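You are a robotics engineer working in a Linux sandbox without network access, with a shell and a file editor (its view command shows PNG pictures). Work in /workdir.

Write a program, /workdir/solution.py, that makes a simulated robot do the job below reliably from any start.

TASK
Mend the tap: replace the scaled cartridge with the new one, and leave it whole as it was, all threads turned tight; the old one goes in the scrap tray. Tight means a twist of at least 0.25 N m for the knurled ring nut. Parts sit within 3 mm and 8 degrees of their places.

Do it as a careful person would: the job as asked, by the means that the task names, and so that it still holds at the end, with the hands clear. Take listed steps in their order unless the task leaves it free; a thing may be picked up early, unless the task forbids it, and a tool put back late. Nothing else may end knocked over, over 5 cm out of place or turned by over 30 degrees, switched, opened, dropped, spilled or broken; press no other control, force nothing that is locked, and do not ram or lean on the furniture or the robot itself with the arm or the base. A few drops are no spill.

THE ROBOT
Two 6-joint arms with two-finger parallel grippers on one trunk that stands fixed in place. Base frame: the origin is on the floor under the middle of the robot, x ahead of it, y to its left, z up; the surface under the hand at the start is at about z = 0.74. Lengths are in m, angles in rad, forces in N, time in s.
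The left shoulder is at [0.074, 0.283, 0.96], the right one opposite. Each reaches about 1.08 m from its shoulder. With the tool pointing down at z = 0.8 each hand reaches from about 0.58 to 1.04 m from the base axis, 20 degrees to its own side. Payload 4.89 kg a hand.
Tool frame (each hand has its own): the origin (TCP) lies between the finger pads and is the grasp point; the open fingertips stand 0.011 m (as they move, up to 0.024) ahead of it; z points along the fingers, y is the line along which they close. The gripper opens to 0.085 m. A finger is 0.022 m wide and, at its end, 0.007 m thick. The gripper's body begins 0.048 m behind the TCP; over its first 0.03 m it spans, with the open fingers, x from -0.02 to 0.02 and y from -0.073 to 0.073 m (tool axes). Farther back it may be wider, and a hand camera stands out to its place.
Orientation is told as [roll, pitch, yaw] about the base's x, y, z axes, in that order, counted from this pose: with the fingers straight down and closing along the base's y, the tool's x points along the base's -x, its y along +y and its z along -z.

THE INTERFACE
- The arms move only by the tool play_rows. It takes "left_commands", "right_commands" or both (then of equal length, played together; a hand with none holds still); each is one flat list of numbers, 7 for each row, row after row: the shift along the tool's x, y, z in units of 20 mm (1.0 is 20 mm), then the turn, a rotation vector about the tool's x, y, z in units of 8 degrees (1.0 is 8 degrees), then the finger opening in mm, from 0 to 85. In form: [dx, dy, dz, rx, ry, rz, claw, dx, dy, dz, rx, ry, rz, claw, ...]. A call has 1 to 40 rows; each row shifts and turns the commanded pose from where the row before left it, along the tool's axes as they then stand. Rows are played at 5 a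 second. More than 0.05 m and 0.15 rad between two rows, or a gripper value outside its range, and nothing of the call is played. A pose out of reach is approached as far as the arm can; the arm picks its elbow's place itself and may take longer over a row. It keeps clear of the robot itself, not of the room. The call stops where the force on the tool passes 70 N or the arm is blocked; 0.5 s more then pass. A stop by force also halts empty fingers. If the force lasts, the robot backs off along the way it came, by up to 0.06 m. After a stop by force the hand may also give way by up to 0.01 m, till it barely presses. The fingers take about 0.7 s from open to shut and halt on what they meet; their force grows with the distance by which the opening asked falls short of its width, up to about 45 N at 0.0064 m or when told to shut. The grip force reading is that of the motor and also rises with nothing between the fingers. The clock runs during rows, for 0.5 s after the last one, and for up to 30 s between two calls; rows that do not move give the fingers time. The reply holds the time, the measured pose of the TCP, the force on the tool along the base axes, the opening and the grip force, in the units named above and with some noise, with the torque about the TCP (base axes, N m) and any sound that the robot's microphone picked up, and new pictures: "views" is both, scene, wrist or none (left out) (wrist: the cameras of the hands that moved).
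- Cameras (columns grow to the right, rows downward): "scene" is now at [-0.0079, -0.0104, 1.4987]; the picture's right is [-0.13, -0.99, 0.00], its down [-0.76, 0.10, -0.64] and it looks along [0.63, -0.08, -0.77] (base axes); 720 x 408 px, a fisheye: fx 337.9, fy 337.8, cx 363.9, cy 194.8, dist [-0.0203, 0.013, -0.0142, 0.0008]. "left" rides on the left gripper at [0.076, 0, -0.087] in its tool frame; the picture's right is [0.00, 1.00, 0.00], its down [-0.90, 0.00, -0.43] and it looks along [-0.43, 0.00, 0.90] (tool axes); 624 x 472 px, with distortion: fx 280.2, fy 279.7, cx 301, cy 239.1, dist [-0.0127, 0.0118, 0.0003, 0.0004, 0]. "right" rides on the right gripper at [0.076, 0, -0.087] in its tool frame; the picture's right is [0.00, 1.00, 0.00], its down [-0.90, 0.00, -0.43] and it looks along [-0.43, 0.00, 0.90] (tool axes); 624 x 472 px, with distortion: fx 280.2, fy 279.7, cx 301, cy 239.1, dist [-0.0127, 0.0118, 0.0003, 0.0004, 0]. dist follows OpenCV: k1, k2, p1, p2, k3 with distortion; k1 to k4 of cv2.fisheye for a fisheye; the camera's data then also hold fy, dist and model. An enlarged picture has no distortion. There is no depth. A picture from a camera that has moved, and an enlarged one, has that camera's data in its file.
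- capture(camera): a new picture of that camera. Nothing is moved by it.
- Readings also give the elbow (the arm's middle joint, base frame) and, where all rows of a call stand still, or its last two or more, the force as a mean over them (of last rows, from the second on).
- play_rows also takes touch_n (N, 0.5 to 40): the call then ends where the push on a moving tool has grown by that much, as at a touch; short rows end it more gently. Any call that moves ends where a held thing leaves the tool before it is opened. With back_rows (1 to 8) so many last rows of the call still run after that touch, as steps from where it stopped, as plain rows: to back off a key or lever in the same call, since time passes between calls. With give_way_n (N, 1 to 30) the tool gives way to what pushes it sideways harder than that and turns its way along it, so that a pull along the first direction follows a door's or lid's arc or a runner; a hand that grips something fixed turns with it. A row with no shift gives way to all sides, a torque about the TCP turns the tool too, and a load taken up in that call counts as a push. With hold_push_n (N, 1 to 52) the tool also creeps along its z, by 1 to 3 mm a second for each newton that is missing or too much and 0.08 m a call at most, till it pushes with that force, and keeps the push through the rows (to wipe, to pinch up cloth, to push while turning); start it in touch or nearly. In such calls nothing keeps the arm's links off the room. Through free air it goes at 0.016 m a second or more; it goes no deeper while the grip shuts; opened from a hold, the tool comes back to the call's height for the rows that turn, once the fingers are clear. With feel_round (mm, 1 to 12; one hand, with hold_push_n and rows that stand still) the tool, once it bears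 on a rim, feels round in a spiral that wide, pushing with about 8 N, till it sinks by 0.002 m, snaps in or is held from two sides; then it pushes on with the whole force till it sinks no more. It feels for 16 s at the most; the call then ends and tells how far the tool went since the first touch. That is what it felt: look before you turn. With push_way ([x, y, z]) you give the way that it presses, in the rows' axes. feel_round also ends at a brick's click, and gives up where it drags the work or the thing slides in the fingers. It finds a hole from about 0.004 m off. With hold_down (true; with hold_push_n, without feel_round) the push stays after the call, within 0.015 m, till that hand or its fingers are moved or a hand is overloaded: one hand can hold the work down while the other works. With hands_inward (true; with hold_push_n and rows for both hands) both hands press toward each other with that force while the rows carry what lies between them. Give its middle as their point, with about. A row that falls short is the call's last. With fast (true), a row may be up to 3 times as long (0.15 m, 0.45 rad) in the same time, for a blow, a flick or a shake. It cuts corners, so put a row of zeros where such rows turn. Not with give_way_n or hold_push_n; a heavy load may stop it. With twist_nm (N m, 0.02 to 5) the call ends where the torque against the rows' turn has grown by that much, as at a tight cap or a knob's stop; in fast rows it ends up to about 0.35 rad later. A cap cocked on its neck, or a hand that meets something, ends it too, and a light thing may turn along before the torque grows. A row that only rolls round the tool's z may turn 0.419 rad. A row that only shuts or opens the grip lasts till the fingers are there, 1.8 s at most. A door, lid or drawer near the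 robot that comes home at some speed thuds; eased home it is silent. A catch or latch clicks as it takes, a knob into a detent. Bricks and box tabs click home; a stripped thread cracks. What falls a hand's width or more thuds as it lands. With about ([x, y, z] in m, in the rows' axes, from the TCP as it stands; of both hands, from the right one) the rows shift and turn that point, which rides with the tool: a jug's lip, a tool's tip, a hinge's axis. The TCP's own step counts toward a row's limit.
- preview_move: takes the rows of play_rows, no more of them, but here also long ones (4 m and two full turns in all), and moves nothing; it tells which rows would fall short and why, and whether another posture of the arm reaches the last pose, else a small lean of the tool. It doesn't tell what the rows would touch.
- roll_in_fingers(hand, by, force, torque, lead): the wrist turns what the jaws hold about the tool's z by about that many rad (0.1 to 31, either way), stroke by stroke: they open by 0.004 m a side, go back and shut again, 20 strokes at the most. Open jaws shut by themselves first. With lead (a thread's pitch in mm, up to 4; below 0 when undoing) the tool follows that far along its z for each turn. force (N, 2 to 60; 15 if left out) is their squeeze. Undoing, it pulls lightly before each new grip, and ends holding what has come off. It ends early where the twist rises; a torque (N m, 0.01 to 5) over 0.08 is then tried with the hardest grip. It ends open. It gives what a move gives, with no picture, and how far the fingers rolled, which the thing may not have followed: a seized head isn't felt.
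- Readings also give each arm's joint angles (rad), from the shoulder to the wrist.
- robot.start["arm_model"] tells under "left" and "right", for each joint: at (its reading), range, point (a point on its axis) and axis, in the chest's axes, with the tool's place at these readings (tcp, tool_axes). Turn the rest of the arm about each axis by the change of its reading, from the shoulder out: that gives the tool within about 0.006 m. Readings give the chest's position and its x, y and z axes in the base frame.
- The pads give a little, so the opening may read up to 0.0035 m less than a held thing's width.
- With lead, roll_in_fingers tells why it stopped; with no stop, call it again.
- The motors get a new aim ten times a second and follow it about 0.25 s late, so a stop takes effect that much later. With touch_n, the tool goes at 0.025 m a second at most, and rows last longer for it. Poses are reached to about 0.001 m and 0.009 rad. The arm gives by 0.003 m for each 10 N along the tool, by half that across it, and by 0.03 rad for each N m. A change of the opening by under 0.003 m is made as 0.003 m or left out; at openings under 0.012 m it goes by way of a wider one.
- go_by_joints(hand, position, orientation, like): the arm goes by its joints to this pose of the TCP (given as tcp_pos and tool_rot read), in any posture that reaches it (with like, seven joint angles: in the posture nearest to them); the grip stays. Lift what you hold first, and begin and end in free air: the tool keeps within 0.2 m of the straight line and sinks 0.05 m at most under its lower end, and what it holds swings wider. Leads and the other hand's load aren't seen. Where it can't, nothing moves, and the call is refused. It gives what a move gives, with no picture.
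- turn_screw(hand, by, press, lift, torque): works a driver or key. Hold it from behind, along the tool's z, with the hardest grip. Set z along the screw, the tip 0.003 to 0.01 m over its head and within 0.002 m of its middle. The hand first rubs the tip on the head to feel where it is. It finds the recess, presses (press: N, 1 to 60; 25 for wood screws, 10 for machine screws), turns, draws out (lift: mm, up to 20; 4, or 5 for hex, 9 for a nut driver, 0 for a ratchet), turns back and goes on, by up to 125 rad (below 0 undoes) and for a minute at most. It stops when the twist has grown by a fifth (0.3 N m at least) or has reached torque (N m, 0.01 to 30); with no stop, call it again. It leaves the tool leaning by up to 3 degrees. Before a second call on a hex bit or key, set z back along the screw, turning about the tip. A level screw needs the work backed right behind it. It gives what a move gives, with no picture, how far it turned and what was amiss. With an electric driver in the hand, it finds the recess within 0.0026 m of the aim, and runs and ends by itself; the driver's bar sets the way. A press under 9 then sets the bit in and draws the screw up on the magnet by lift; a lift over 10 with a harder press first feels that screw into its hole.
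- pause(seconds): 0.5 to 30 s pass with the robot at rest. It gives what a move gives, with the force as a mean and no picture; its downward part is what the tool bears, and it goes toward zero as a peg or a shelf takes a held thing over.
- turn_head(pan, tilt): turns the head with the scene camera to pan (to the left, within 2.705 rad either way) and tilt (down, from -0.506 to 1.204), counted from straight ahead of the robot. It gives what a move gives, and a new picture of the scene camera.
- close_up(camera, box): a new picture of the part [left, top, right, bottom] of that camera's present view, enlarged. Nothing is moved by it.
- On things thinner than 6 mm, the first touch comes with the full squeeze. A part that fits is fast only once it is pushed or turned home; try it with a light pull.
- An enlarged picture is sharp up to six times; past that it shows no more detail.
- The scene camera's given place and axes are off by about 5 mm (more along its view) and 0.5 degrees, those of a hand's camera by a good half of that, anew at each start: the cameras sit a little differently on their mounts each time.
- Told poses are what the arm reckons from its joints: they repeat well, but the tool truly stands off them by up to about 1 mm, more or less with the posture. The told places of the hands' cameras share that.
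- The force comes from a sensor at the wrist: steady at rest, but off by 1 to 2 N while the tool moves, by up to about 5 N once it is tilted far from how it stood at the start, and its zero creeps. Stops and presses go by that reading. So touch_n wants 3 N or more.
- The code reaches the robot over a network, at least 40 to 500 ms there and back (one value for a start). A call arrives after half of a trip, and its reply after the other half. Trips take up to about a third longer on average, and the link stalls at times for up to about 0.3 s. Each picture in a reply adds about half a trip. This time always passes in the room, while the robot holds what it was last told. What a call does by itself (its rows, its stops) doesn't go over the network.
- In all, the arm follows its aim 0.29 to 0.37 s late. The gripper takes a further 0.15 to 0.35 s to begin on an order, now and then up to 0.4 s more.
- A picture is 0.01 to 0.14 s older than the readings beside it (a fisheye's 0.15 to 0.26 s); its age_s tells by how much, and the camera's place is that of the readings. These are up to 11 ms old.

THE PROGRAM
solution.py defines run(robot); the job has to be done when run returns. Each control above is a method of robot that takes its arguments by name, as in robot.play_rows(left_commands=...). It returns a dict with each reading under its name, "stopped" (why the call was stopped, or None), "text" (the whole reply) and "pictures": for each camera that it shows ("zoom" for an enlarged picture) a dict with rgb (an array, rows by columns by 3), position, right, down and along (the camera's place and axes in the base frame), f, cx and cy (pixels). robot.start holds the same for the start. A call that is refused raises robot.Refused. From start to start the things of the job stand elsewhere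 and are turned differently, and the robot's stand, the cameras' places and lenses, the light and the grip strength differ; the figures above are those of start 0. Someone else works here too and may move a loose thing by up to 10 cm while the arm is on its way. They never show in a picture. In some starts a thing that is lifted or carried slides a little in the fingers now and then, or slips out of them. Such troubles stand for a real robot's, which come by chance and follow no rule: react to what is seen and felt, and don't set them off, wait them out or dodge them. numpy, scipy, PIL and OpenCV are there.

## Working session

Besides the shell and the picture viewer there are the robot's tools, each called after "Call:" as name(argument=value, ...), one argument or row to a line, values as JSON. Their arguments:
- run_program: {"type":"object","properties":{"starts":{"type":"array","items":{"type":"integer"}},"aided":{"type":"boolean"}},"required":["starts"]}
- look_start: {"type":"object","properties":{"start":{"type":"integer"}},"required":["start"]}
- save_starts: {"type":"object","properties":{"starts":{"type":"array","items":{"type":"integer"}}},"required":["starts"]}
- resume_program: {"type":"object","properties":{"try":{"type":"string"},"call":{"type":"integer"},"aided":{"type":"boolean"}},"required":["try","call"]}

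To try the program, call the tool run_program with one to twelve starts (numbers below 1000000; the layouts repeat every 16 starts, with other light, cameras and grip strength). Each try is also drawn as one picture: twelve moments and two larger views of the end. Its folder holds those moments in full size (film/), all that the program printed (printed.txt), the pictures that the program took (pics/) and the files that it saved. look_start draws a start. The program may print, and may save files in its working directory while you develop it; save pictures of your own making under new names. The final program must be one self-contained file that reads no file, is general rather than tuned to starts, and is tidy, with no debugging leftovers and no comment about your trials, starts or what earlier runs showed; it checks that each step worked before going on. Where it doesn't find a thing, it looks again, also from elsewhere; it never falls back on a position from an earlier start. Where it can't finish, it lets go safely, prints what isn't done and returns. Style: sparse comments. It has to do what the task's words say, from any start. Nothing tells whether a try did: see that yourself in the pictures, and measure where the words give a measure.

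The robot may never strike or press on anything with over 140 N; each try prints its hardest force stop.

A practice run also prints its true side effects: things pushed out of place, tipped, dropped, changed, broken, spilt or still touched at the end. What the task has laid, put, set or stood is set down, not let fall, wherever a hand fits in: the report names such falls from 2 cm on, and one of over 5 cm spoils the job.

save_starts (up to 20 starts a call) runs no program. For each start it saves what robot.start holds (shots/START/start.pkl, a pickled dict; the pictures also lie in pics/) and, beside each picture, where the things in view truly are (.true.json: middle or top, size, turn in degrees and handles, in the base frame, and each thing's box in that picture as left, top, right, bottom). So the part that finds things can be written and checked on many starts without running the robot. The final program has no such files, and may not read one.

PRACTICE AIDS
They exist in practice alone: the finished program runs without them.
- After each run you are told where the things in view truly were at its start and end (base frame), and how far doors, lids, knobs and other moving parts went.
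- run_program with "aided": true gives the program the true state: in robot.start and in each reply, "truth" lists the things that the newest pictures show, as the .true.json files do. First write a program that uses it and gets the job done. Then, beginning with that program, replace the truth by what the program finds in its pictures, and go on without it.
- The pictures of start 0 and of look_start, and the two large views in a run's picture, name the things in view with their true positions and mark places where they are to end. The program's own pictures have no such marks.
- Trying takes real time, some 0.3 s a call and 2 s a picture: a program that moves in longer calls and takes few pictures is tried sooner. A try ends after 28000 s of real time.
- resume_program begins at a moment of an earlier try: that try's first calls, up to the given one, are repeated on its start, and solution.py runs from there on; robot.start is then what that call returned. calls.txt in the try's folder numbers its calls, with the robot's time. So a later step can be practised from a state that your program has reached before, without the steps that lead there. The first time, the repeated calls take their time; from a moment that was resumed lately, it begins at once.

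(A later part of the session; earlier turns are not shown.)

```bash
cd /workdir && cat dev/src/4_bench.py
```

```text
# The bench: what stands where, and how the arms get about

ON_TABLE = (0.01, 0.01, 0.0001, 0.005, 0.005, 0.1)
LOOSE = (0.005, 0.005, 0.005, 0.1, 0.1, 0.1)
WOOD, RED, BLUE = (0.25, 0.04, -0.29), (0.5, -0.23, -0.27), (-0.35, -0.05, 0.4)
OVER_TAP = TABLE + 0.203
CRUISE = TABLE + np.array([0.13, 0.205, 0.24, 0.32, 0.42])
CLUTTER = 0.13  # the height allowed for things of unknown shape


class Thing:
    def __init__(self, name, shape):
        self.name, self.shape, self.pose = name, shape, None

    def distance(self, P):
        return self.shape.distance(self.pose.inv(P))


class Part(Thing):
    """Measures in mm. seat: the height of its foot when fitted; hold: that of the TCP over its foot."""

    def __init__(self, name, shape, width, height, seat, hold):
        super().__init__(name, shape)
        self.width, self.height, self.seat, self.hold = np.multiply([width, height, seat, hold], MM)
        self.keyed = shape in (LEVER, CARTRIDGE)
        self.middle = min(self.height / 2, 0.025) * UP

    def resting(self, place, level, R, middle):
        """Its pose when it lies that way round on a level, with this middle over the place."""
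        return Pose([*(place - R @ middle)[:2], level - (self.shape.edges[:, :3] @ R[2]).min()], R)

    def attitudes(self):
        """The ways round in which it can come to rest."""
        if self.shape is LEVER:
            sides = [turn(y=9.5 * DEG) @ turn(x=a * DEG) for a in (-90, 90)]
            return [turn(z=a) @ R for R in (np.eye(3), turn(y=183 * DEG), *sides) for a in fan(180, 8)]
        if self.shape is CARTRIDGE:
            sides = [turn(y=90 * DEG) @ turn(z=a * DEG) for a in (150, 180, 210)]
            return [turn(z=a) @ R for R in (np.eye(3), *sides) for a in fan(180, 10)]
        return [np.eye(3), turn(y=np.pi)] + [turn(z=a) @ turn(y=90 * DEG) for a in fan(180, 10)]


class Bench:
    def __init__(self, robot):
        self.robot, self.mishaps = robot, (Setback, robot.Refused)
        self.arms = left, right = Arm(robot, 'left'), Arm(robot, 'right')
        left.mate, right.mate = right, left
        self.tap, self.tray = Thing('tap', TAP), Thing('scrap tray', TRAY)
        self.dish, self.leaflet = Thing('dish', DISH), Thing('leaflet', LEAFLET)
        self.lever = Part('lever', LEVER, 47.5, 26.5, 150, 23.2)
        self.dome = Part('dome', DOME, 55, 36.8, 112, 25.3)
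        self.nut = Part('ring nut', NUT, 48.3, 25.4, 114.5, 24.5)
        self.old = Part('old cartridge', CARTRIDGE, 35, 64, 100, 51)
        self.new = Part('new cartridge', CARTRIDGE, 35, 64, 100, 51)
        self.parts = [self.lever, self.dome, self.nut, self.old, self.new]
        self.restack([self.old, self.nut, self.dome, self.lever])
        self.history, self.close_views, self.failed_grips, self.tap_seen_by = [], [], [], None
        self.from_clutter = np.zeros(GRID.shape[:2])

    def restack(self, parts):
        self.stack, self.tap.shape = parts, TAP
        for part in parts:
            self.tap.shape = self.tap.shape.topped(part.shape, part.seat)

    def seat(self, part):
        return self.tap.pose.screwed(part.seat)

    def on_tap(self, part):
        return norm((part.pose.p - self.tap.pose.p)[:2]) < 0.025

    def level(self, place):
        """The height of what a loose part rests on at that place."""
        floors = (self.tap, 0.025), (self.dish, 0.004), (self.tray, 0.004)
        return TABLE + max(height * (thing.distance([[*place[:2], TABLE]])[0] < MM) for thing, height in floors)

    def obstacles(self, but=None):
        away = [but, *self.stack, *[arm.load for arm in self.arms]]
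        return [t for t in (self.tap, self.tray, self.dish, self.leaflet, *self.parts) if t.pose and t not in away]

    # Getting about

    def gaps(self, arm, poses, openings=repeat(None), but=None, rolls=(0,)):
        """For each pose, how far each bit of the arm stays from everything else; -1 where it is out of reach.

        The other arm counts once for each of the rolls of its hand."""
        bodies = list(map(arm.spheres, poses, openings))
        reached = [body is not None for body in bodies]
        if not any(reached):
            return -np.ones((len(poses), 1))
        P, radius = np.split(np.array([body for body in bodies if body is not None]), [3], -1)
        distances = [thing.distance(P) for thing in self.obstacles(but)] + [P[..., 2] - TABLE]
        distances.append(np.hypot(lookup(self.from_clutter, P), np.maximum(P[..., 2] - TABLE - CLUTTER, 0)))
        for roll in rolls:
            other = arm.mate.spheres(arm.mate.aim.screwed(angle=roll))
            if other is not None:
                distances.append((cdist(P.reshape(-1, 3), other[:, :3]) - other[:, 3]).min(1).reshape(P.shape[:2]))
        gaps = -np.ones((len(poses), P.shape[1]))
        gaps[reached] = np.min(distances, 0) - radius[..., 0]
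        return gaps

    @staticmethod
    def cramp(gaps, least=0.0):
        """How tight a squeeze each pose is; infinite where it does not fit."""
        return np.where(gaps.min(1) > least, (np.maximum(1 - gaps / 0.04, 0) ** 3).sum(1), np.inf)

    def route(self, arm, goal):
        """The poses along the best way to the goal, or None if no way is clear."""
        step = 0.03 if arm.load else 0.045
        least = min(0.0, max(-0.02, self.gaps(arm, [arm.aim]).min() - MM))
        leave, arrive = ([[]] + [[pose + (z - pose.p[2]) * UP] for z in CRUISE if z > pose.p[2] + 0.01]
                         for pose in (arm.aim, goal))
        lowest, way = np.inf, None
        for first, last in product(leave, arrive):
            stops = [arm.aim, *first, *last, goal]
            rows, checked = ([pose for a, b in zip(stops, stops[1:]) for pose in arm.line(a, b, length)]
                             for length in (step, 0.015))
            if len(rows) < lowest:
                cost = len(rows) + 4 * self.cramp(self.gaps(arm, checked), least).sum()
                if cost < lowest:
                    lowest, way = cost, rows
        return way

    def travel(self, arm, *goals):
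        """Goes to the first of the goals to which a way is clear."""
        rows = next(filter(None, (self.route(arm, goal) for goal in goals)), None)
        if not rows:
            raise Setback(f'the {arm.name} arm finds no clear way')
        arm.follow(rows)

    def withdraw(self, arm):
        if norm(arm.aim.p - arm.rest.p) > 2 * MM:
            self.travel(arm, arm.rest)
            if not arm.load:
                arm.grip(OPEN)

    def visit(self, arm, goal):
        self.withdraw(arm.mate)
        self.travel(arm, goal)

    # Looking the table over

    def overview(self):
        for arm in self.arms:
            self.withdraw(arm)
        scene = View(self.robot.close_up(camera='scene', box=[170, 70, 560, 330])['pictures']['zoom'])
        views = [scene] + [arm.look(arm.pose(FINGERS.points), 1.0) for arm in self.arms]
        self.history.append(views)
        return views

    @staticmethod
    def by_colour(views, shape, colour, size, height, turns, floor=TABLE):
        """The best fit of a shape at the patches of its colour, in whichever view shows it best."""
        likeness = sum(view.plan(np.exp(-(norm(view.tint - colour, axis=2) / (0.55 * norm(colour))) ** 2), height)
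                       for view in views)
        likeness = ndimage.gaussian_filter(likeness, size / 4 / CELL) - ndimage.gaussian_filter(likeness, size / CELL)
        return best(search([view], shape, [standing(place, floor, a) for a in turns], (0.036, 0.036, 0), 0.003, ON_TABLE)
                    for place in peaks(likeness * WORK_AREA, 0.4 * likeness[WORK_AREA].max(), 0.07, 3)
                    for view in views if view.shows(place))

    @staticmethod
    def by_hands(views, shape, guesses, extent=0.036):
        """The pose as the hands' cameras see it, which is truer than from the head; else the first guess."""
        score, pose = best(search([view], shape, guesses, (extent, extent, 0), 0.003, ON_TABLE) for view in views[1:])
        pose = pose if score > 0.25 else guesses[0]
        return standing(pose.p, pose.p[2], pose.yaw)

    def find(self, thing, *signs):
        views = self.history[-1]
        score, pose = self.by_colour(views, thing.shape, *signs)
        for arm in self.arms:
            if score < 0.25:
                self.visit(arm, standing((0.6, 0.15 * arm.side), 1.25, 0))
                score, pose = self.by_colour([arm.look(arm.pose(FINGERS.points), 1.0)], thing.shape, *signs)
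        if score < 0.25:
            raise Setback(f'the {thing.name} is nowhere to be seen')
        thing.pose = self.by_hands(views, thing.shape, [pose])

    def unmoved(self, thing):
        if not thing.pose:
            return False
        score, pose = best(search([view], thing.shape, [thing.pose], (0.018, 0.018, 0), 0.003, ON_TABLE)
                           for view in self.history[-1][1:])
        return score > 0.25 and norm(pose.p - thing.pose.p) < 0.008 and abs(wrap(pose.yaw - thing.pose.yaw)) < 3 * DEG

    def survey(self):
        views = self.overview()
        if not self.unmoved(self.tap):
            self.tap_seen_by = None
            self.find(self.tap, WOOD, 0.15, 0.025, fan(180, 8))
        if not self.unmoved(self.tray):
            self.find(self.tray, RED, 0.13, 0.015, fan(90, 9))
        if not self.new.pose:
            self.find(self.new, BLUE, 0.035, 0.03, fan(180, 90), TABLE + 0.004)
        if not self.unmoved(self.dish):
            guesses = [standing((self.dish.pose or self.new.pose).p, TABLE, a) for a in fan(45, 9)]
            self.dish.pose = self.by_hands(views, DISH, guesses, 0.11 if self.dish.pose else 0.036)
        if not self.unmoved(self.leaflet):
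            guesses = [standing((0.5, y), TABLE, a) for y in (-0.3, 0, 0.3) for a in fan(48, 4)]
            score, pose = search(views[:1], LEAFLET, guesses, (0.25, 0.15, 0), 0.008, ON_TABLE, keep=8)
            self.leaflet.pose = self.by_hands(views, LEAFLET, [pose]) if score > 0.35 else None
        self.chart(views)

    def chart(self, views):
        """Maps the bare table, and how far each place is from clutter or the table's edge."""
        bare = np.zeros(GRID.shape[:2], bool)
        for view in views:
            plain = (norm(view.tint, axis=2) < 0.1) & (view.edge_distance(view.strength > 0.7) > 2)
            bare |= view.plan(plain & (view.rgb.mean(2) > 55)) > 0.9
        known = np.min([thing.distance(GRID + 0.004 * UP) for thing in self.obstacles()], 0)
        patches, _ = ndimage.label(ndimage.binary_opening(bare, iterations=3) | (known < 0.035))
        table = patches == lookup(patches, self.tap.pose.p)
        self.from_clutter = ndimage.distance_transform_edt(~ndimage.binary_opening(~table, iterations=2)) * CELL

    # Looking closely

    def face(self, arm, thing, target, z, yaws):
        """Goes to where the hand's camera sees the target past the fingers; tells whether there is such a place."""
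        toward = (arm.base - target) * [1, 1, 0] / norm((arm.base - target)[:2])
        ahead = Pose([0.04 if arm.load else 0, 0, 0])
        for back, rise in ((0, 0), (0.02, 0), (0, 0.05), (0.05, 0.02), (-0.04, 0.02), (0, 0.11), (0.1, 0.06),
                           (0.16, 0.11), (0, 0.2), (0.24, 0.2)):
            poses = [standing(target + back * toward, z + rise, yaw) * ahead for yaw in yaws]
            for pose, gap in zip(poses, self.gaps(arm, poses).min(1)):
                eye = pose(CAMERA.p)
                x, y, depth = (target - eye) @ pose.R * [1, 1, -1]
                sight = np.linspace(eye, target + 0.03 * (eye - target) / norm(eye - target), 25)
                if (gap > 0.008 and -0.05 < x / depth < 0.85 and abs(y / depth) < 0.5
                        and all(t.distance(sight).min() > 0.005 for t in self.obstacles(thing))
                        and (rows := self.route(arm, pose))):
                    arm.follow(rows)
                    return True
        return False

    def inspect(self, arm, thing, guesses, middle, z, yaw, extent, step, spread):
        """Finds a thing from two sides, the second time with the hand at the given yaw. middle: the point to aim at."""
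        self.withdraw(arm.mate)
        views, score, pose = [], 0.0, guesses[0]
        for turns in ((150, -150, 120, -120, 90, -90, 60, -60), (0, 30, -30, 60, -60, 100, -100, 140, -140)):
            if not self.face(arm, thing, pose(middle), z, yaw + np.multiply(turns, DEG)):
                continue
            views.append(arm.look(pose(thing.shape.points), 0.012 + extent[0] * (not views)))
            score, pose = search(views, thing.shape, guesses, extent, step, spread if views[1:] else ON_TABLE)
            if score < 0.15:
                break
            guesses = [pose] + [guess + (pose(middle) - guess(middle)) for guess in guesses]
            extent, step = (0.003, 0.003, 0.003), 1.5 * MM
        self.close_views = views
        fits = [settle([view], thing.shape, pose, (MM, MM, 1e-5, 0.003, 0.003, 0.02), 0.7 * MM) for view in views]
        if not fits:
            return 0.0, pose
        return min(s for s, _ in fits), pose + (np.mean([p(middle) for _, p in fits], 0) - pose(middle))

    def measure_tap(self, arm):
        top = (self.stack[-1].seat + self.stack[-1].height / 2 if self.stack else 0.115) * UP
        guesses = [self.tap.pose.screwed(angle=a) for a in fan(4, 4)]
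        score, pose = self.inspect(arm, self.tap, guesses, top, OVER_TAP, self.tap.pose.yaw,
                                   (0.02, 0.02, 0), 0.002, ON_TABLE)
        if score < 0.2:
            raise Setback('the tap is not as it was last seen')
        self.tap.pose, self.tap_seen_by = standing(pose(top), TABLE, pose.yaw), arm

    def locate(self, arm, part, yaw):
        if part in self.stack:
            self.measure_tap(arm)
            part.pose = self.seat(part)
            return
        guesses = [part.pose.screwed(angle=a) for a in fan(42 * part.keyed, 7)]
        score, pose = self.inspect(arm, part, guesses, part.middle, self.over(part), yaw, (0.02, 0.02, 0), 0.002, LOOSE)
        if score < 0.2:
            raise Setback(f'the {part.name} is not where it was last seen')
        z = self.level(pose.p) if abs(pose.p[2] - self.level(pose.p)) < 0.0035 else pose.p[2]
        part.pose = pose if pose.tilt > 4 * DEG else standing(pose(part.middle), z, pose.yaw)
        if part is self.new and pose.tilt < 30 * DEG:
            self.find_lug(arm, part, yaw)

    def find_lug(self, arm, part, yaw):
        """Turns the pose of the new cartridge to where its white lug breaks the blue wall."""
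        spots = [[turn(z=a * DEG) @ [r, 0, z] for z in (0.027, 0.029, 0.031, 0.033)]
                 for r, a in ((0.0195, -6), (0.0195, 6), (0.0175, -28), (0.0175, 28))]
        for a in (90, -90, 45, -135, None):
            contrasts = []
            for view, pose in product(self.close_views, [part.pose.screwed(angle=b) for b in fan(180, 2)]):
                if abs(heading(pose.inv(view.camera.p))) < 50 * DEG and view.shows(pose(spots)).all():
                    u, v = view.project(pose(spots)).astype(int).T
                    blue = view.rgb[v, u, 2] > 1.5 * view.rgb[v, u, 0]
                    contrasts.append((blue[:, 2:].mean() - blue[:, :2].mean(), pose))
            contrast, pose = best(contrasts)
            if contrast > 0.7:
                _, pose = best(settle(self.close_views, CARTRIDGE, pose.screwed(angle=b), LOOSE) for b in fan(4, 4))
                part.pose = part.pose.screwed(angle=(part.pose.inv * pose).yaw)
                return
            if a and self.face(arm, part, part.pose(part.middle), self.over(part), yaw + a * DEG + fan(30, 15)):
                self.close_views.append(arm.look(part.pose(part.shape.points), 0.012))
        raise Setback('the lug of the new cartridge does not show')

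    def over(self, part):
        return min(part.pose(part.shape.points)[:, 2].max() + 0.055, OVER_TAP + 0.02)

    def glance(self, arm, thing, least=0.18):
        """The thing's pose from a single picture, or None unless it is about where it should be."""
        view = arm.look(thing.pose(thing.shape.points), 0.02)
        score, pose = search([view], thing.shape, [thing.pose], (0.012, 0.012, 0), 0.002, ON_TABLE)
        return pose if score > least else None

    def change(self, earlier):
        """How much each place on the table differs between an earlier overview and the latest one."""
        plan = 0
        for before, now in zip(earlier, self.history[-1]):
            a, b = (np.log(cv2.GaussianBlur(view.rgb, (0, 0), 1.5) + np.float32(35)) for view in (before, now))
            b -= np.median(b - a, (0, 1))
            excess = np.max([cv2.erode(x, np.ones((3, 3))) - y for x, y in ((a, b), (b, a), (-a, -b), (-b, -a))], 0)
            plan += now.plan(excess.max(2) > 0.12, 0.015)
        return ndimage.gaussian_filter(plan, 0.015 / CELL)

    def likely_places(self, part):
        open_table = np.all([other.distance(GRID + 0.015 * UP) > 0.02 for other in self.obstacles(part)
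                             if other in self.parts] + [norm(GRID[..., :2], axis=2) < 1.15], 0)
        places = [(0.15 * age, place) for age, earlier in enumerate(self.history[-2::-1])
                  for place in peaks(self.change(earlier) * open_table, 0.25, 0.06, 4)]
        places += [(0.15, part.pose.p), (0.2, self.tray.pose.p), (0.2, self.dish.pose.p)]
        places += [(0.2, self.tap.pose(turn(z=a) @ [0.07, 0, 0])) for a in fan(180, 60)]
        places.insert(0, (0.25 * (not self.on_tap(part)), self.tap.pose.p))
        distinct = []
        for _, place in sorted(places, key=lambda entry: entry[0] + norm((entry[1] - part.pose.p)[:2])):
            if all(norm((place - other)[:2]) > 0.035 for other in [self.tap.pose.p, *distinct] if other is not place):
                distinct.append(place)
        return distinct

    def fit_near(self, views, part, place):
        """The best fit of a loose part near a place, whichever way round it lies; at the tap's own place, on top of it."""
        guesses = [part.resting(place, self.level(place), R, part.shape.points.mean(0)) for R in part.attitudes()]
        extent, spread = (0.042, 0.042, 0), LOOSE if views[1:] else ON_TABLE
        if place is self.tap.pose.p:
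            guesses = [self.seat(part).screwed(0.015, a) for a in fan(180 * part.keyed, 10)]
            extent, spread = (0.009, 0.009, 0.021), LOOSE
        score, pose = search(views, part.shape, guesses, extent, 0.003, spread, keep=16)
        return best([(score, pose), search(views, part.shape, [pose], [0.0045] * 3, 1.5 * MM, LOOSE)])

    def look_for(self, part, place):
        """Looks at a place from three sides; gives the score and the pose of the part's best fit."""
        perched = place is self.tap.pose.p
        height = part.seat + 0.025 if perched else self.level(place) - TABLE + 0.02
        z = max(TABLE + height + 0.08, OVER_TAP * perched)
        views, score, pose = [], 0.0, None
        for arm, a in product(sorted(self.arms, key=lambda arm: norm(arm.base - place)), fan(120, 120)):
            target = np.r_[place[:2], TABLE + height]
            if views and not a:
                break
            self.withdraw(arm.mate)
            if self.face(arm, part, target, z, heading(place - arm.base) + a + fan(60, 20)):
                views.append(arm.look([target], 0.055 + norm(np.ptp(part.shape.points, axis=0)) / 3))
                score, pose = self.fit_near(views, part, place)
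                if score < 0.13:
                    break
                place = place if perched else pose(part.shape.points).mean(0)
        return score * (score > 0.13 and self.has_room(part, pose)), pose

    def has_room(self, part, pose):
        P, others = pose(part.shape.points), self.obstacles(part)[1:]
        twin = any(norm(p.pose(p.middle) - pose(part.middle)) < 0.025 for p in others if p in self.parts)
        return not twin and np.min([P[:, 2] - TABLE] + [thing.distance(P) for thing in others]) > -0.006

    def seek(self, part):
        """Finds a part that has been moved or has fallen, whichever way round it lies."""
        fits = []
        for place in self.likely_places(part):
            fits.append(self.look_for(part, place))
            if best(fits)[0] > max(0.2, 0.3 - 0.02 * len(fits)):
                part.pose = best(fits)[1]
                self.chart(self.history[-1])
                return
        raise Setback(f'the {part.name} is lost')

    def keep_track(self, handled):
        """Looks the table over, and finds anew the loose parts that somebody else has moved."""
        self.survey()
        change = self.change(self.history[-2])
        for part in self.obstacles(handled):
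            if part in self.parts and lookup(change, part.pose(part.middle)) > 1.4:
                self.seek(part)
```

```bash
cd /workdir && cat dev/src/5_job.py
```

```text
# The repair

THREAD = 0.002 / (2 * np.pi)  # the nut's travel for each radian
ENGAGED = 0.0065  # the length of thread that it runs on
STROKE = 300 * DEG
HOLD = 17  # N, with which the other hand holds the tap down
TIGHT = 0.45  # N m, with a margin over the 0.25 that are asked


class Repair(Bench):

    # Taking hold

    def grips(self, part):
        """Ways to take the part from above: the hand's pose, the width between the fingers and a cost."""
        pose = part.pose
        if part in self.stack:
            return [(pose.screwed(part.hold), part.width, 0)]
        if abs(pose.tilt - 90 * DEG) > 45 * DEG:
            top = Pose(part.hold * UP) if pose.tilt < 90 * DEG else Pose((part.height - 0.025) * UP, turn(x=np.pi))
            flats = fan(180, 15) + 7.5 * DEG if part.shape is CARTRIDGE else fan(180, 30)
            frames = [((pose * top).screwed(angle=a), part.width, 6 * abs(np.sin(a)) * part.keyed)
                      for a in flats if not part.keyed or abs(np.sin(a)) < 0.65]
        else:
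            axis = heading(pose.R[:, 2])
            by_wall, by_ends = (0.01, axis, part.width, 0), (part.height / 2, axis + 90 * DEG, part.height, 30)
            ways = [(0.013, heading(pose.R[:, 0]), part.height, 0)] if part is self.lever else [by_wall, by_ends]
            frames = [(Pose(pose(z * UP) + 0.008 * UP, turn(z=yaw + a)), width, cost + 3 * a)
                      for z, yaw, width, cost in ways for a in (0, np.pi)]
        return [(frame * Pose(0.005 * abs(lean) * UP, turn(y=lean)), width, cost + 25 * abs(lean))
                for frame, width, cost in frames for lean in fan(45, 15)]

    @staticmethod
    def delivers(arm, held, goals):
        return held.tilt < 12 * DEG and (not goals or any(arm.reaches(goal * held.inv) for goal in goals))

    def choose_grip(self, part, goals, arms):
        grips, options = self.grips(part), []
        for arm, spare in product(arms, (0.02, 0.008)):
            hands, widths, _ = zip(*grips)
            cramps = sum(self.cramp(self.gaps(arm, poses, np.add(widths, spare), part, rolls=()))
                         for poses in (hands, [self.before(hand) for hand in hands]))
            for (hand, width, cost), cramp in zip(grips, cramps):
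                cost += cramp + 8 * (spare < 0.02) + 12 * (not self.delivers(arm, hand.inv * part.pose, goals))
                cost += 0.5 * abs(arm.posture(hand)[2]) + 20 * norm((hand.p - arm.base)[:2])
                cost += sum(8 if by is arm else 4 for by, bad in self.failed_grips
                            if norm(bad.p - hand.p) < 0.008 and abs(bad.R[:, 1] @ hand.R[:, 1]) > 0.98)
                options.append((cost, (arm, hand, width, spare)))
        if not cheapest(options):
            raise Setback(f'no hand can get at the {part.name}')
        return cheapest(options)[0]

    @staticmethod
    def before(hand):
        """Where the hand stands before it goes straight to this pose, and after it has left it."""
        return hand.screwed(np.clip(OVER_TAP - hand.p[2], 0.028, 0.067))

    def draw_back(self, arm):
        arm.play([pose for pose in arm.line(arm.aim, self.before(arm.aim), 0.02) if arm.reaches(pose)])

    def pick(self, part, goals):
        if part in self.stack:
            part.pose = self.seat(part)
        arm, hand, width, spare = self.choose_grip(part, goals, self.arms)
        arm.claw = width + spare
        self.locate(arm, part, hand.yaw)
        arm, hand, width, spare = self.choose_grip(part, goals, [arm])
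        arm.claw = width + spare
        try:
            self.seize(arm, part, hand, width)
        except Setback:
            self.failed_grips.append((arm, hand))
            raise
        self.let_up(arm.mate)
        arm.glide(arm.aim + (self.before(hand).p[2] - arm.aim.p[2]) * UP, 0.012)
        return arm

    def seize(self, arm, part, hand, width):
        """Grips the part and, if it is on the tap, works it loose."""
        self.travel(arm, self.before(hand))
        if arm.glide(hand, 0.005, touch_n=6):
            raise Setback(f'the fingers met something on their way to the {part.name}')
        fitted = self.on_tap(part)
        arm.grip(0 if fitted else width - 0.005)
        if abs(arm.opening - width) > 0.0036:
            raise Setback(f'the fingers missed the {part.name}')
        if fitted:
            self.hold_down(arm.mate)
            (self.unscrew if part is self.nut else self.pull_off)(arm, part)
        self.restack([p for p in self.stack if p is not part])
        arm.load, arm.held = part, hand.inv * part.pose
        arm.claw = width - 0.005

    def hold_down(self, helper):
        """Presses the tap's base onto the table with shut fingers."""
        helper.claw = 0.0
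        tips = [self.tap.pose.screwed(0.03, a) * Pose([-0.05, 0, 0], turn(y=-lean * DEG))
                for a in fan(180, 15) for lean in (35, 45)]
        poses = [tip.screwed(fingertip(0) + 0.005, roll) for tip in tips for roll in fan(90, 45)]
        cramps = sum(self.cramp(self.gaps(helper, [pose.screwed(back) for pose in poses], rolls=fan(180, 30)))
                     for back in (0, 0.06))
        costs = cramps + [2 * norm(pose(0.1 * UP) - helper.aim.p) for pose in poses]
        self.travel(helper, *[pose.screwed(0.06) for pose in cheapest(zip(costs, poses))])
        pose = helper.aim.screwed(-0.06)
        if not (helper.glide(pose, 0.005, touch_n=6) or helper.glide(pose + -0.016 * UP, 0.003, touch_n=6)):
            raise Setback("the other hand did not meet the tap's base")
        helper.press(HOLD, TABLE)

    def let_up(self, helper):
        if helper.claw == 0:
            helper.glide(helper.aim + 0.015 * UP)
            helper.glide(helper.aim.screwed(0.06), 0.03)
            self.withdraw(helper)

    def pull_off(self, arm, part):
        start = arm.aim
        arm.glide(start + 0.018 * UP, 0.0015)
        if arm.push < -7:
            arm.glide(start, 0.003)
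            raise Setback(f'the {part.name} did not come off')
        if arm.opening < part.width - 0.005:
            raise Setback(f'the fingers slid off the {part.name}')

    def regrip(self, arm, roll, proud=0.0):
        """Takes the nut anew by its flats, with the wrist wound to about that roll; gives the idle push and twist."""
        arm.grip(self.nut.width + 0.014)
        arm.mate.press(HOLD, TABLE)
        rise = self.nut.pose.p[2] + proud + self.nut.hold - arm.pose.p[2]
        arm.roll(np.round((roll - arm.posture(arm.aim)[2]) / (30 * DEG)) * 30 * DEG, rise)
        idle = arm.push, arm.twist
        arm.grip(0)
        if abs(arm.opening - self.nut.width) > 0.0036:
            raise Setback('the fingers missed the ring nut')
        return idle

    def unscrew(self, arm, part):
        for strokes in range(8):
            idle, _ = self.regrip(arm, -STROKE / 2, min(strokes * STROKE * THREAD, ENGAGED))
            turned = arm.aim.screwed(THREAD * STROKE, STROKE)
            arm.roll(STROKE, THREAD * STROKE + 0.003)
            if arm.push > idle - 3 and not arm.glide(turned + 0.012 * UP, 0.002, touch_n=5):
                return
            arm.glide(turned)
        raise Setback(f'the {part.name} did not come off')

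    def check_load(self, arm):
        """Looks at how the part sits in the fingers now."""
        part = arm.load
        view = arm.look((arm.pose * arm.held)(part.shape.points), 0.012)
        guesses = [arm.aim * Pose(R=turn(y=lean)) * arm.held for lean in fan(24, 4)]
        spread = (0.005, 0.0005, 0.005, 0.005, 0.05, 0.05 if part is self.lever else 0.001)
        score, pose = search([view], part.shape, guesses, (0.014, 0, 0.018), MM, spread, arm.aim.R, keep=8)
        seen = Pose(arm.pose.p, arm.aim.R).inv * pose
        slid = arm.held.inv * seen
        if score > 0.22 and (norm(slid(part.middle) - part.middle) > 2.5 * MM or norm(slid.rotvec) > 3 * DEG):
            arm.held = seen

    def hand_over(self, giver):
        """Lets the other hand take a part by its top; gives the hand that has it afterwards."""
        taker, part = giver.mate, giver.load
        self.check_load(giver)
        top, width = ([0.055, 0, 0.032], 0.022) if part is self.lever else (max(part.hold, 0.031) * UP, part.width)
        crossed = heading(giver.held.R[1]) * (part is not self.lever)
        options = []
        for spin, roll in product((0, np.pi), fan(180, 15)):
            grip = Pose(top, turn(z=crossed + spin))
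            right = Pose([0.56, 0.02, 1.17], turn(z=45 * DEG) @ turn(y=-90 * DEG) @ turn(z=roll))
            give = right if giver.side < 0 else right * (giver.held * grip).inv
            take = give * giver.held * grip
            left = take if giver.side < 0 else give
            if min(self.gaps(giver, [give, give.screwed(0.07)], rolls=()).min(),
                   self.gaps(taker, [take, take.screwed(0.07)], rolls=()).min()) > 0.01:
                a, b = giver.spheres(give), taker.spheres(take, width + 0.012)
                if (cdist(b[:, :3], a[:, :3]) - a[:, 3] - b[:, 3:]).min() > -0.002:
                    cost = 10 * abs(left.R[0, 2] - left.R[1, 2]) - 10 * left.R[2, 2]
                    options.append((cost + abs(giver.posture(give)[2]) + abs(taker.posture(take)[2]), give, take, grip))
        if not options:
            return giver
        _, give, take, grip = min(options, key=lambda option: option[0])
        self.visit(giver, give)
        taker.claw = width + 0.012
        self.travel(taker, take.screwed(0.07))
        self.check_load(giver)
        take = give * giver.held * grip
        taker.glide(take.screwed(0.07))
        if taker.glide(take, 0.005, touch_n=6):
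            raise Setback('the hands met')
        taker.grip(width - 0.005)
        if abs(taker.opening - width) > 0.0036:
            raise Setback(f'the other hand missed the {part.name}')
        giver.load, taker.load, taker.held = None, part, grip.inv
        giver.grip(giver.opening + 0.012)
        giver.glide(give.screwed(0.07))
        taker.glide(take.screwed(0.07))
        self.withdraw(giver)
        return taker

    # Putting down

    def lower(self, arm, goal):
        """Lowers the held part toward a pose until it touches; gives how far above that pose it stands."""
        hand = goal * arm.held.inv
        arm.follow(arm.line(arm.aim, hand + (arm.aim.p[2] - hand.p[2]) * UP, 0.02))
        touched = arm.glide(hand + -0.012 * UP, 0.003, touch_n=4)
        if not touched:
            raise Setback(f'the {arm.load.name} met nothing to stand on')
        return arm.pose.p[2] - hand.p[2]

    def release(self, arm):
        part, arm.load = arm.load, None
        part.pose = arm.pose * arm.held
        arm.grip(arm.opening + 0.016)
        self.draw_back(arm)

    def set_down(self, arm, goal):
        part = arm.load
        self.check_load(arm)
        if self.lower(arm, goal) > 0.007:
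            raise Setback(f'something was in the way of the {part.name}')
        self.release(arm)
        part.pose = goal
        if not self.glance(arm, part):
            raise Setback(f'the {part.name} did not stay as it was put')

    def handy(self, arm):
        """For each place on the table, the share of its surroundings where this arm can take a thing from above."""
        places = GRID[2::5, 2::5]
        poses = [standing(p, TABLE + 0.04, heading(p - arm.base)) for p in places.reshape(-1, 3)]
        free = [links is not None and (not self.leaflet.pose or min(self.leaflet.distance(links[:, :3]) - links[:, 3]) > 0.025)
                for links in map(arm.links, poses)]
        free = np.kron(np.reshape(free, places.shape[:2]), np.ones((5, 5))) * (self.from_clutter > 0.06)
        return ndimage.gaussian_filter(free, 0.05 / CELL) * free

    def carry(self, arm, places, costs, height):
        """Brings the held part over the best of the places, upright if the grip allows it; gives its pose to be."""
        part, options = arm.load, []
        attitude = turn(z=self.tap.pose.yaw + arm.held.yaw * (not part.keyed)) if arm.held.tilt < 50 * DEG else part.pose.R
        for place, cost in zip(places, costs):
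            goals = [part.resting(place, place[2], turn(z=a) @ attitude, part.middle) for a in fan(180, 30)]
            cramps = sum(self.cramp(self.gaps(arm, [goal * arm.held.inv + rise * UP for goal in goals]))
                         for rise in (0.004, 0.07))
            options += zip(cost + 0.1 * cramps + 0.03 * np.arange(len(goals)), goals)
        self.travel(arm, *[goal * arm.held.inv + height * UP for goal in cheapest(options)])
        return (arm.aim + -height * UP) * arm.held

    def park(self, arm, takers=()):
        """Sets the held part down on a free place; takers: the arms of which one must get at it there."""
        self.withdraw(arm.mate)
        handy = np.minimum(self.handy(arm), np.max([self.handy(taker) for taker in takers or [arm]], 0))
        room = np.min([thing.distance(GRID + 0.004 * UP) for thing in self.obstacles()], 0)
        merit = 2 + handy + 8 * np.minimum(room, 0.08) - 1.5 * norm((GRID - arm.aim.p)[..., :2], axis=2)
        places = peaks(merit * (handy > 0) * (room > 0.05), 0.1, 0.025, 25)
        self.set_down(arm, self.carry(arm, places, [-lookup(merit, place) for place in places], 0.035))

    def take(self, part, goals):
        return next((arm for arm in self.arms if arm.load is part), None) or self.pick(part, goals)

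    def fetch(self, part, goals=()):
        """Gets the part, by its top, into a hand that can bring it to one of the goals."""
        for _ in range(4):
            arm = self.take(part, goals)
            if self.delivers(arm, arm.held, goals) and norm(arm.held(part.middle)[:2]) < 0.012:
                return arm
            if arm.held.tilt > 50 * DEG and (part is self.lever or abs(arm.held.R[1, 2]) < 0.5):
                arm = self.hand_over(arm)
            self.park(arm, [a for a in self.arms if self.delivers(a, Pose(-part.hold * UP), goals)])
        raise Setback(f'the {part.name} could not be taken the right way up')

    # The steps

    def take_off(self, part):
        self.park(self.fetch(part))

    def scrapped(self, part):
        return part in self.obstacles() and all(abs(self.tray.pose.inv(part.pose(part.middle))) < [0.056, 0.046, 0.036])

    def scrap(self, part):
        if self.scrapped(part):
            return
        spots = list(product((0, -0.018, 0.018, -0.036, 0.036), (0, -0.013, 0.013, -0.026, 0.026), [0.004]))
        places = self.tray.pose(spots)
        goals = [standing(place, TABLE + 0.074, a) for place in places for a in fan(180, 90)]
        arm = self.take(part, goals)
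        if not self.delivers(arm, Pose(-part.hold * UP), goals):
            arm = self.fetch(part, goals)
        self.withdraw(arm.mate)
        goal = self.carry(arm, places, 5 * norm(spots, axis=1), 0.07)
        if not self.glance(arm, self.tray, 0.25):
            raise Setback('the scrap tray is not where it was last seen')
        self.set_down(arm, goal)

    def proud(self, arm):
        """How far the held part stands above its seat."""
        return (arm.pose * arm.held).p[2] - self.seat(arm.load).p[2]

    def offer(self, arm, part):
        """Brings the held part over the tap and lowers it until it has started into its place."""
        rise = OVER_TAP - TABLE - part.seat - part.hold + 0.008
        spins = fan(0 if part.keyed else 180, 30)
        if part is self.nut:
            spins += heading(arm.posture(self.seat(part))[0][0]) + STROKE / 2 + arm.held.yaw - self.tap.pose.yaw
        hands = [self.seat(part).screwed(rise, spin) * arm.held.inv for spin in spins]
        spin = spins[np.argmin(self.cramp(self.gaps(arm, hands, rolls=())) + abs(spins - spins[0]))]
        for attempt in range(3):
            self.visit(arm, self.seat(part).screwed(rise, spin) * arm.held.inv)
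            seen = self.tap_seen_by is arm and not attempt and self.glance(arm, self.tap)
            if not seen or norm(seen.p - self.tap.pose.p) > 0.004:
                self.measure_tap(arm)
                self.travel(arm, self.seat(part).screwed(rise, spin) * arm.held.inv)
            self.check_load(arm)
            if arm.held.tilt > (4 if part is self.nut else 12) * DEG:
                break
            self.lower(arm, self.seat(part).screwed(angle=spin))
            if self.proud(arm) > 0.0125:
                arm.play([arm.aim] * 2, hold_push_n=12, feel_round=4)
            if self.proud(arm) < 0.0125:
                return
            arm.glide(arm.aim + (rise - self.proud(arm)) * UP)
        self.park(arm)
        raise Setback(f'the {part.name} did not go onto the tap')

    def push_home(self, arm, part):
        """Pushes the held part down; a cartridge is turned to and fro until its lug finds the slot."""
        start, home = arm.aim, self.seat(part).p[2]
        for a in [*fan(10, 5), 0] if part is self.new else [0]:
            if arm.aim is not start:
                arm.glide(start.screwed(angle=a))
            arm.press(30 if part is self.new else 22, home - arm.held.p[2] - 0.002)
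            high = self.proud(arm)
            arm.ease()
            if high < 0.004:
                break

    def screw_on(self, arm, part):
        self.hold_down(arm.mate)
        turned, arm.load, part.pose = 0.0, None, self.seat(part)
        for _ in range(9):
            before = arm.posture(arm.pose)[2]
            angle = -min(STROKE, before + 160 * DEG)
            arm.press(6, part.pose.p[2] - arm.held.p[2] - 0.004)
            stopped = arm.roll(angle, THREAD * angle, 0.25 if turned - angle < 5.5 * np.pi else 0.1, twist_nm=0.2)
            turned += before - arm.posture(arm.pose)[2]
            arm.ease()
            if stopped and self.tighten(arm):
                break
            self.regrip(arm, STROKE / 2, max(ENGAGED - turned * THREAD, 0))
        else:
            raise Setback('the ring nut does not come tight')
        if turned < 5 * np.pi:
            raise Setback('the ring nut jammed on its thread')
        arm.load = part

    def tighten(self, arm):
        """Turns the nut on in small steps; tells whether the twist, taken over several readings, got high enough."""
        _, idle = self.regrip(arm, 0)
        twists = [0.0] * 6
        while np.mean(twists[-6:]) < TIGHT and len(twists) < 24:
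            arm.roll(-1.5 * DEG)
            twists.append(arm.twist - idle)
        return np.mean(twists[-6:]) >= TIGHT

    def prove_seat(self, arm, part):
        """Presses on the part's top with the fingertips and checks that it is all the way down."""
        arm.claw = 0.0 if part.keyed else 0.03
        top = self.seat(part).p[2] + part.height + fingertip(arm.claw)
        hand = standing(self.tap.pose.p, top, arm.aim.yaw)
        arm.glide(hand + 0.012 * UP)
        arm.grip(arm.claw)
        arm.glide(hand + -0.006 * UP, 0.003, touch_n=4)
        for force in () if part is self.nut else (28, 42, 58):
            arm.press(force, top - 0.004)
            if arm.snapped or part is self.new and arm.pose.p[2] < top + MM:
                break
        high = arm.pose.p[2] - top
        arm.glide(hand + max(0.006, OVER_TAP - top) * UP)
        arm.grip(0.07)
        part.pose = self.seat(part).screwed(max(high, 0))
        if abs(high) > 0.0027:
            raise Setback(f'the {part.name} is not seated')

    def fit(self, part):
        if part in self.stack:
            return
        goals = [self.seat(part).screwed(OVER_TAP - TABLE - part.seat - part.hold, a)
                 for a in fan(0 if part.keyed else 180, 90)]
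        if not any(arm.load for arm in self.arms):
            arm = self.choose_grip(part, goals, self.arms)[0]
            if self.tap_seen_by is not arm and self.delivers(arm, Pose(-part.hold * UP), goals) and not self.on_tap(part):
                self.measure_tap(arm)
        arm = self.fetch(part, goals)
        arm.snapped = False
        self.offer(arm, part)
        (self.screw_on if part is self.nut else self.push_home)(arm, part)
        self.release(arm)
        self.let_up(arm.mate)
        self.prove_seat(arm, part)
        self.restack([*self.stack, part])
        self.measure_tap(arm)

    def back_out(self):
        """After a setback: frees the hands from whatever they touch, keeping hold only of a loose part."""
        for arm in sorted(self.arms, key=lambda arm: -arm.opening):
            if norm(arm.aim.p - arm.rest.p) > 2 * MM:
                if not arm.load and arm.opening > 0.01:
                    arm.ease()
                    arm.grip(arm.opening + 0.012)
                self.draw_back(arm)

    def look_over(self, _):
        self.robot.turn_head(pan=0, tilt=0.8)
        for arm in self.arms:
            arm.follow(arm.line(arm.aim, arm.rest, 0.045))
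            for a in (40, -40):
                if arm.calibrate():
                    break
                arm.glide(arm.rest.screwed(angle=a * DEG))
            if abs(wrap(arm.aim.yaw - arm.rest.yaw)) > DEG:
                arm.glide(arm.rest)
        self.survey()

    def persist(self, step, part):
        """Does a step; after a setback it takes stock and tries again."""
        for attempt in range(6):
            try:
                if attempt and part in self.parts:
                    self.back_out()
                    self.survey()
                    if part in self.obstacles():
                        self.seek(part)
                step(part)
                break
            except self.mishaps as setback:
                print(f'Setback: {setback}')
        else:
            return False
        with suppress(*self.mishaps):
            if part in self.parts:
                self.keep_track(part)
        return True

    def let_go(self):
        with suppress(*self.mishaps):
            self.back_out()
        for arm in self.arms:
            with suppress(*self.mishaps):
                if arm.load:
                    self.park(arm)
            with suppress(*self.mishaps):
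                if arm.load:
                    arm.glide(arm.aim + (TABLE - arm.aim.p[2]) * UP, 0.005, touch_n=4)
                    self.release(arm)
                self.withdraw(arm)

    def steps(self):
        return [(self.look_over, self.tap), *product([self.take_off], (self.lever, self.dome, self.nut)),
                (self.scrap, self.old), *product([self.fit], (self.new, self.nut, self.dome, self.lever))]

    def work(self):
        steps = self.steps()
        while steps and self.persist(*steps[0]):
            steps.pop(0)
        if not steps and not self.scrapped(self.old) and not self.persist(self.scrap, self.old):
            steps = [(self.scrap, self.old)]
        self.let_go()
        for step, part in steps:
            print(f"Not done: {step.__name__.replace('_', ' ')} the {part.name}")


def run(robot):
    Repair(robot).work()
```

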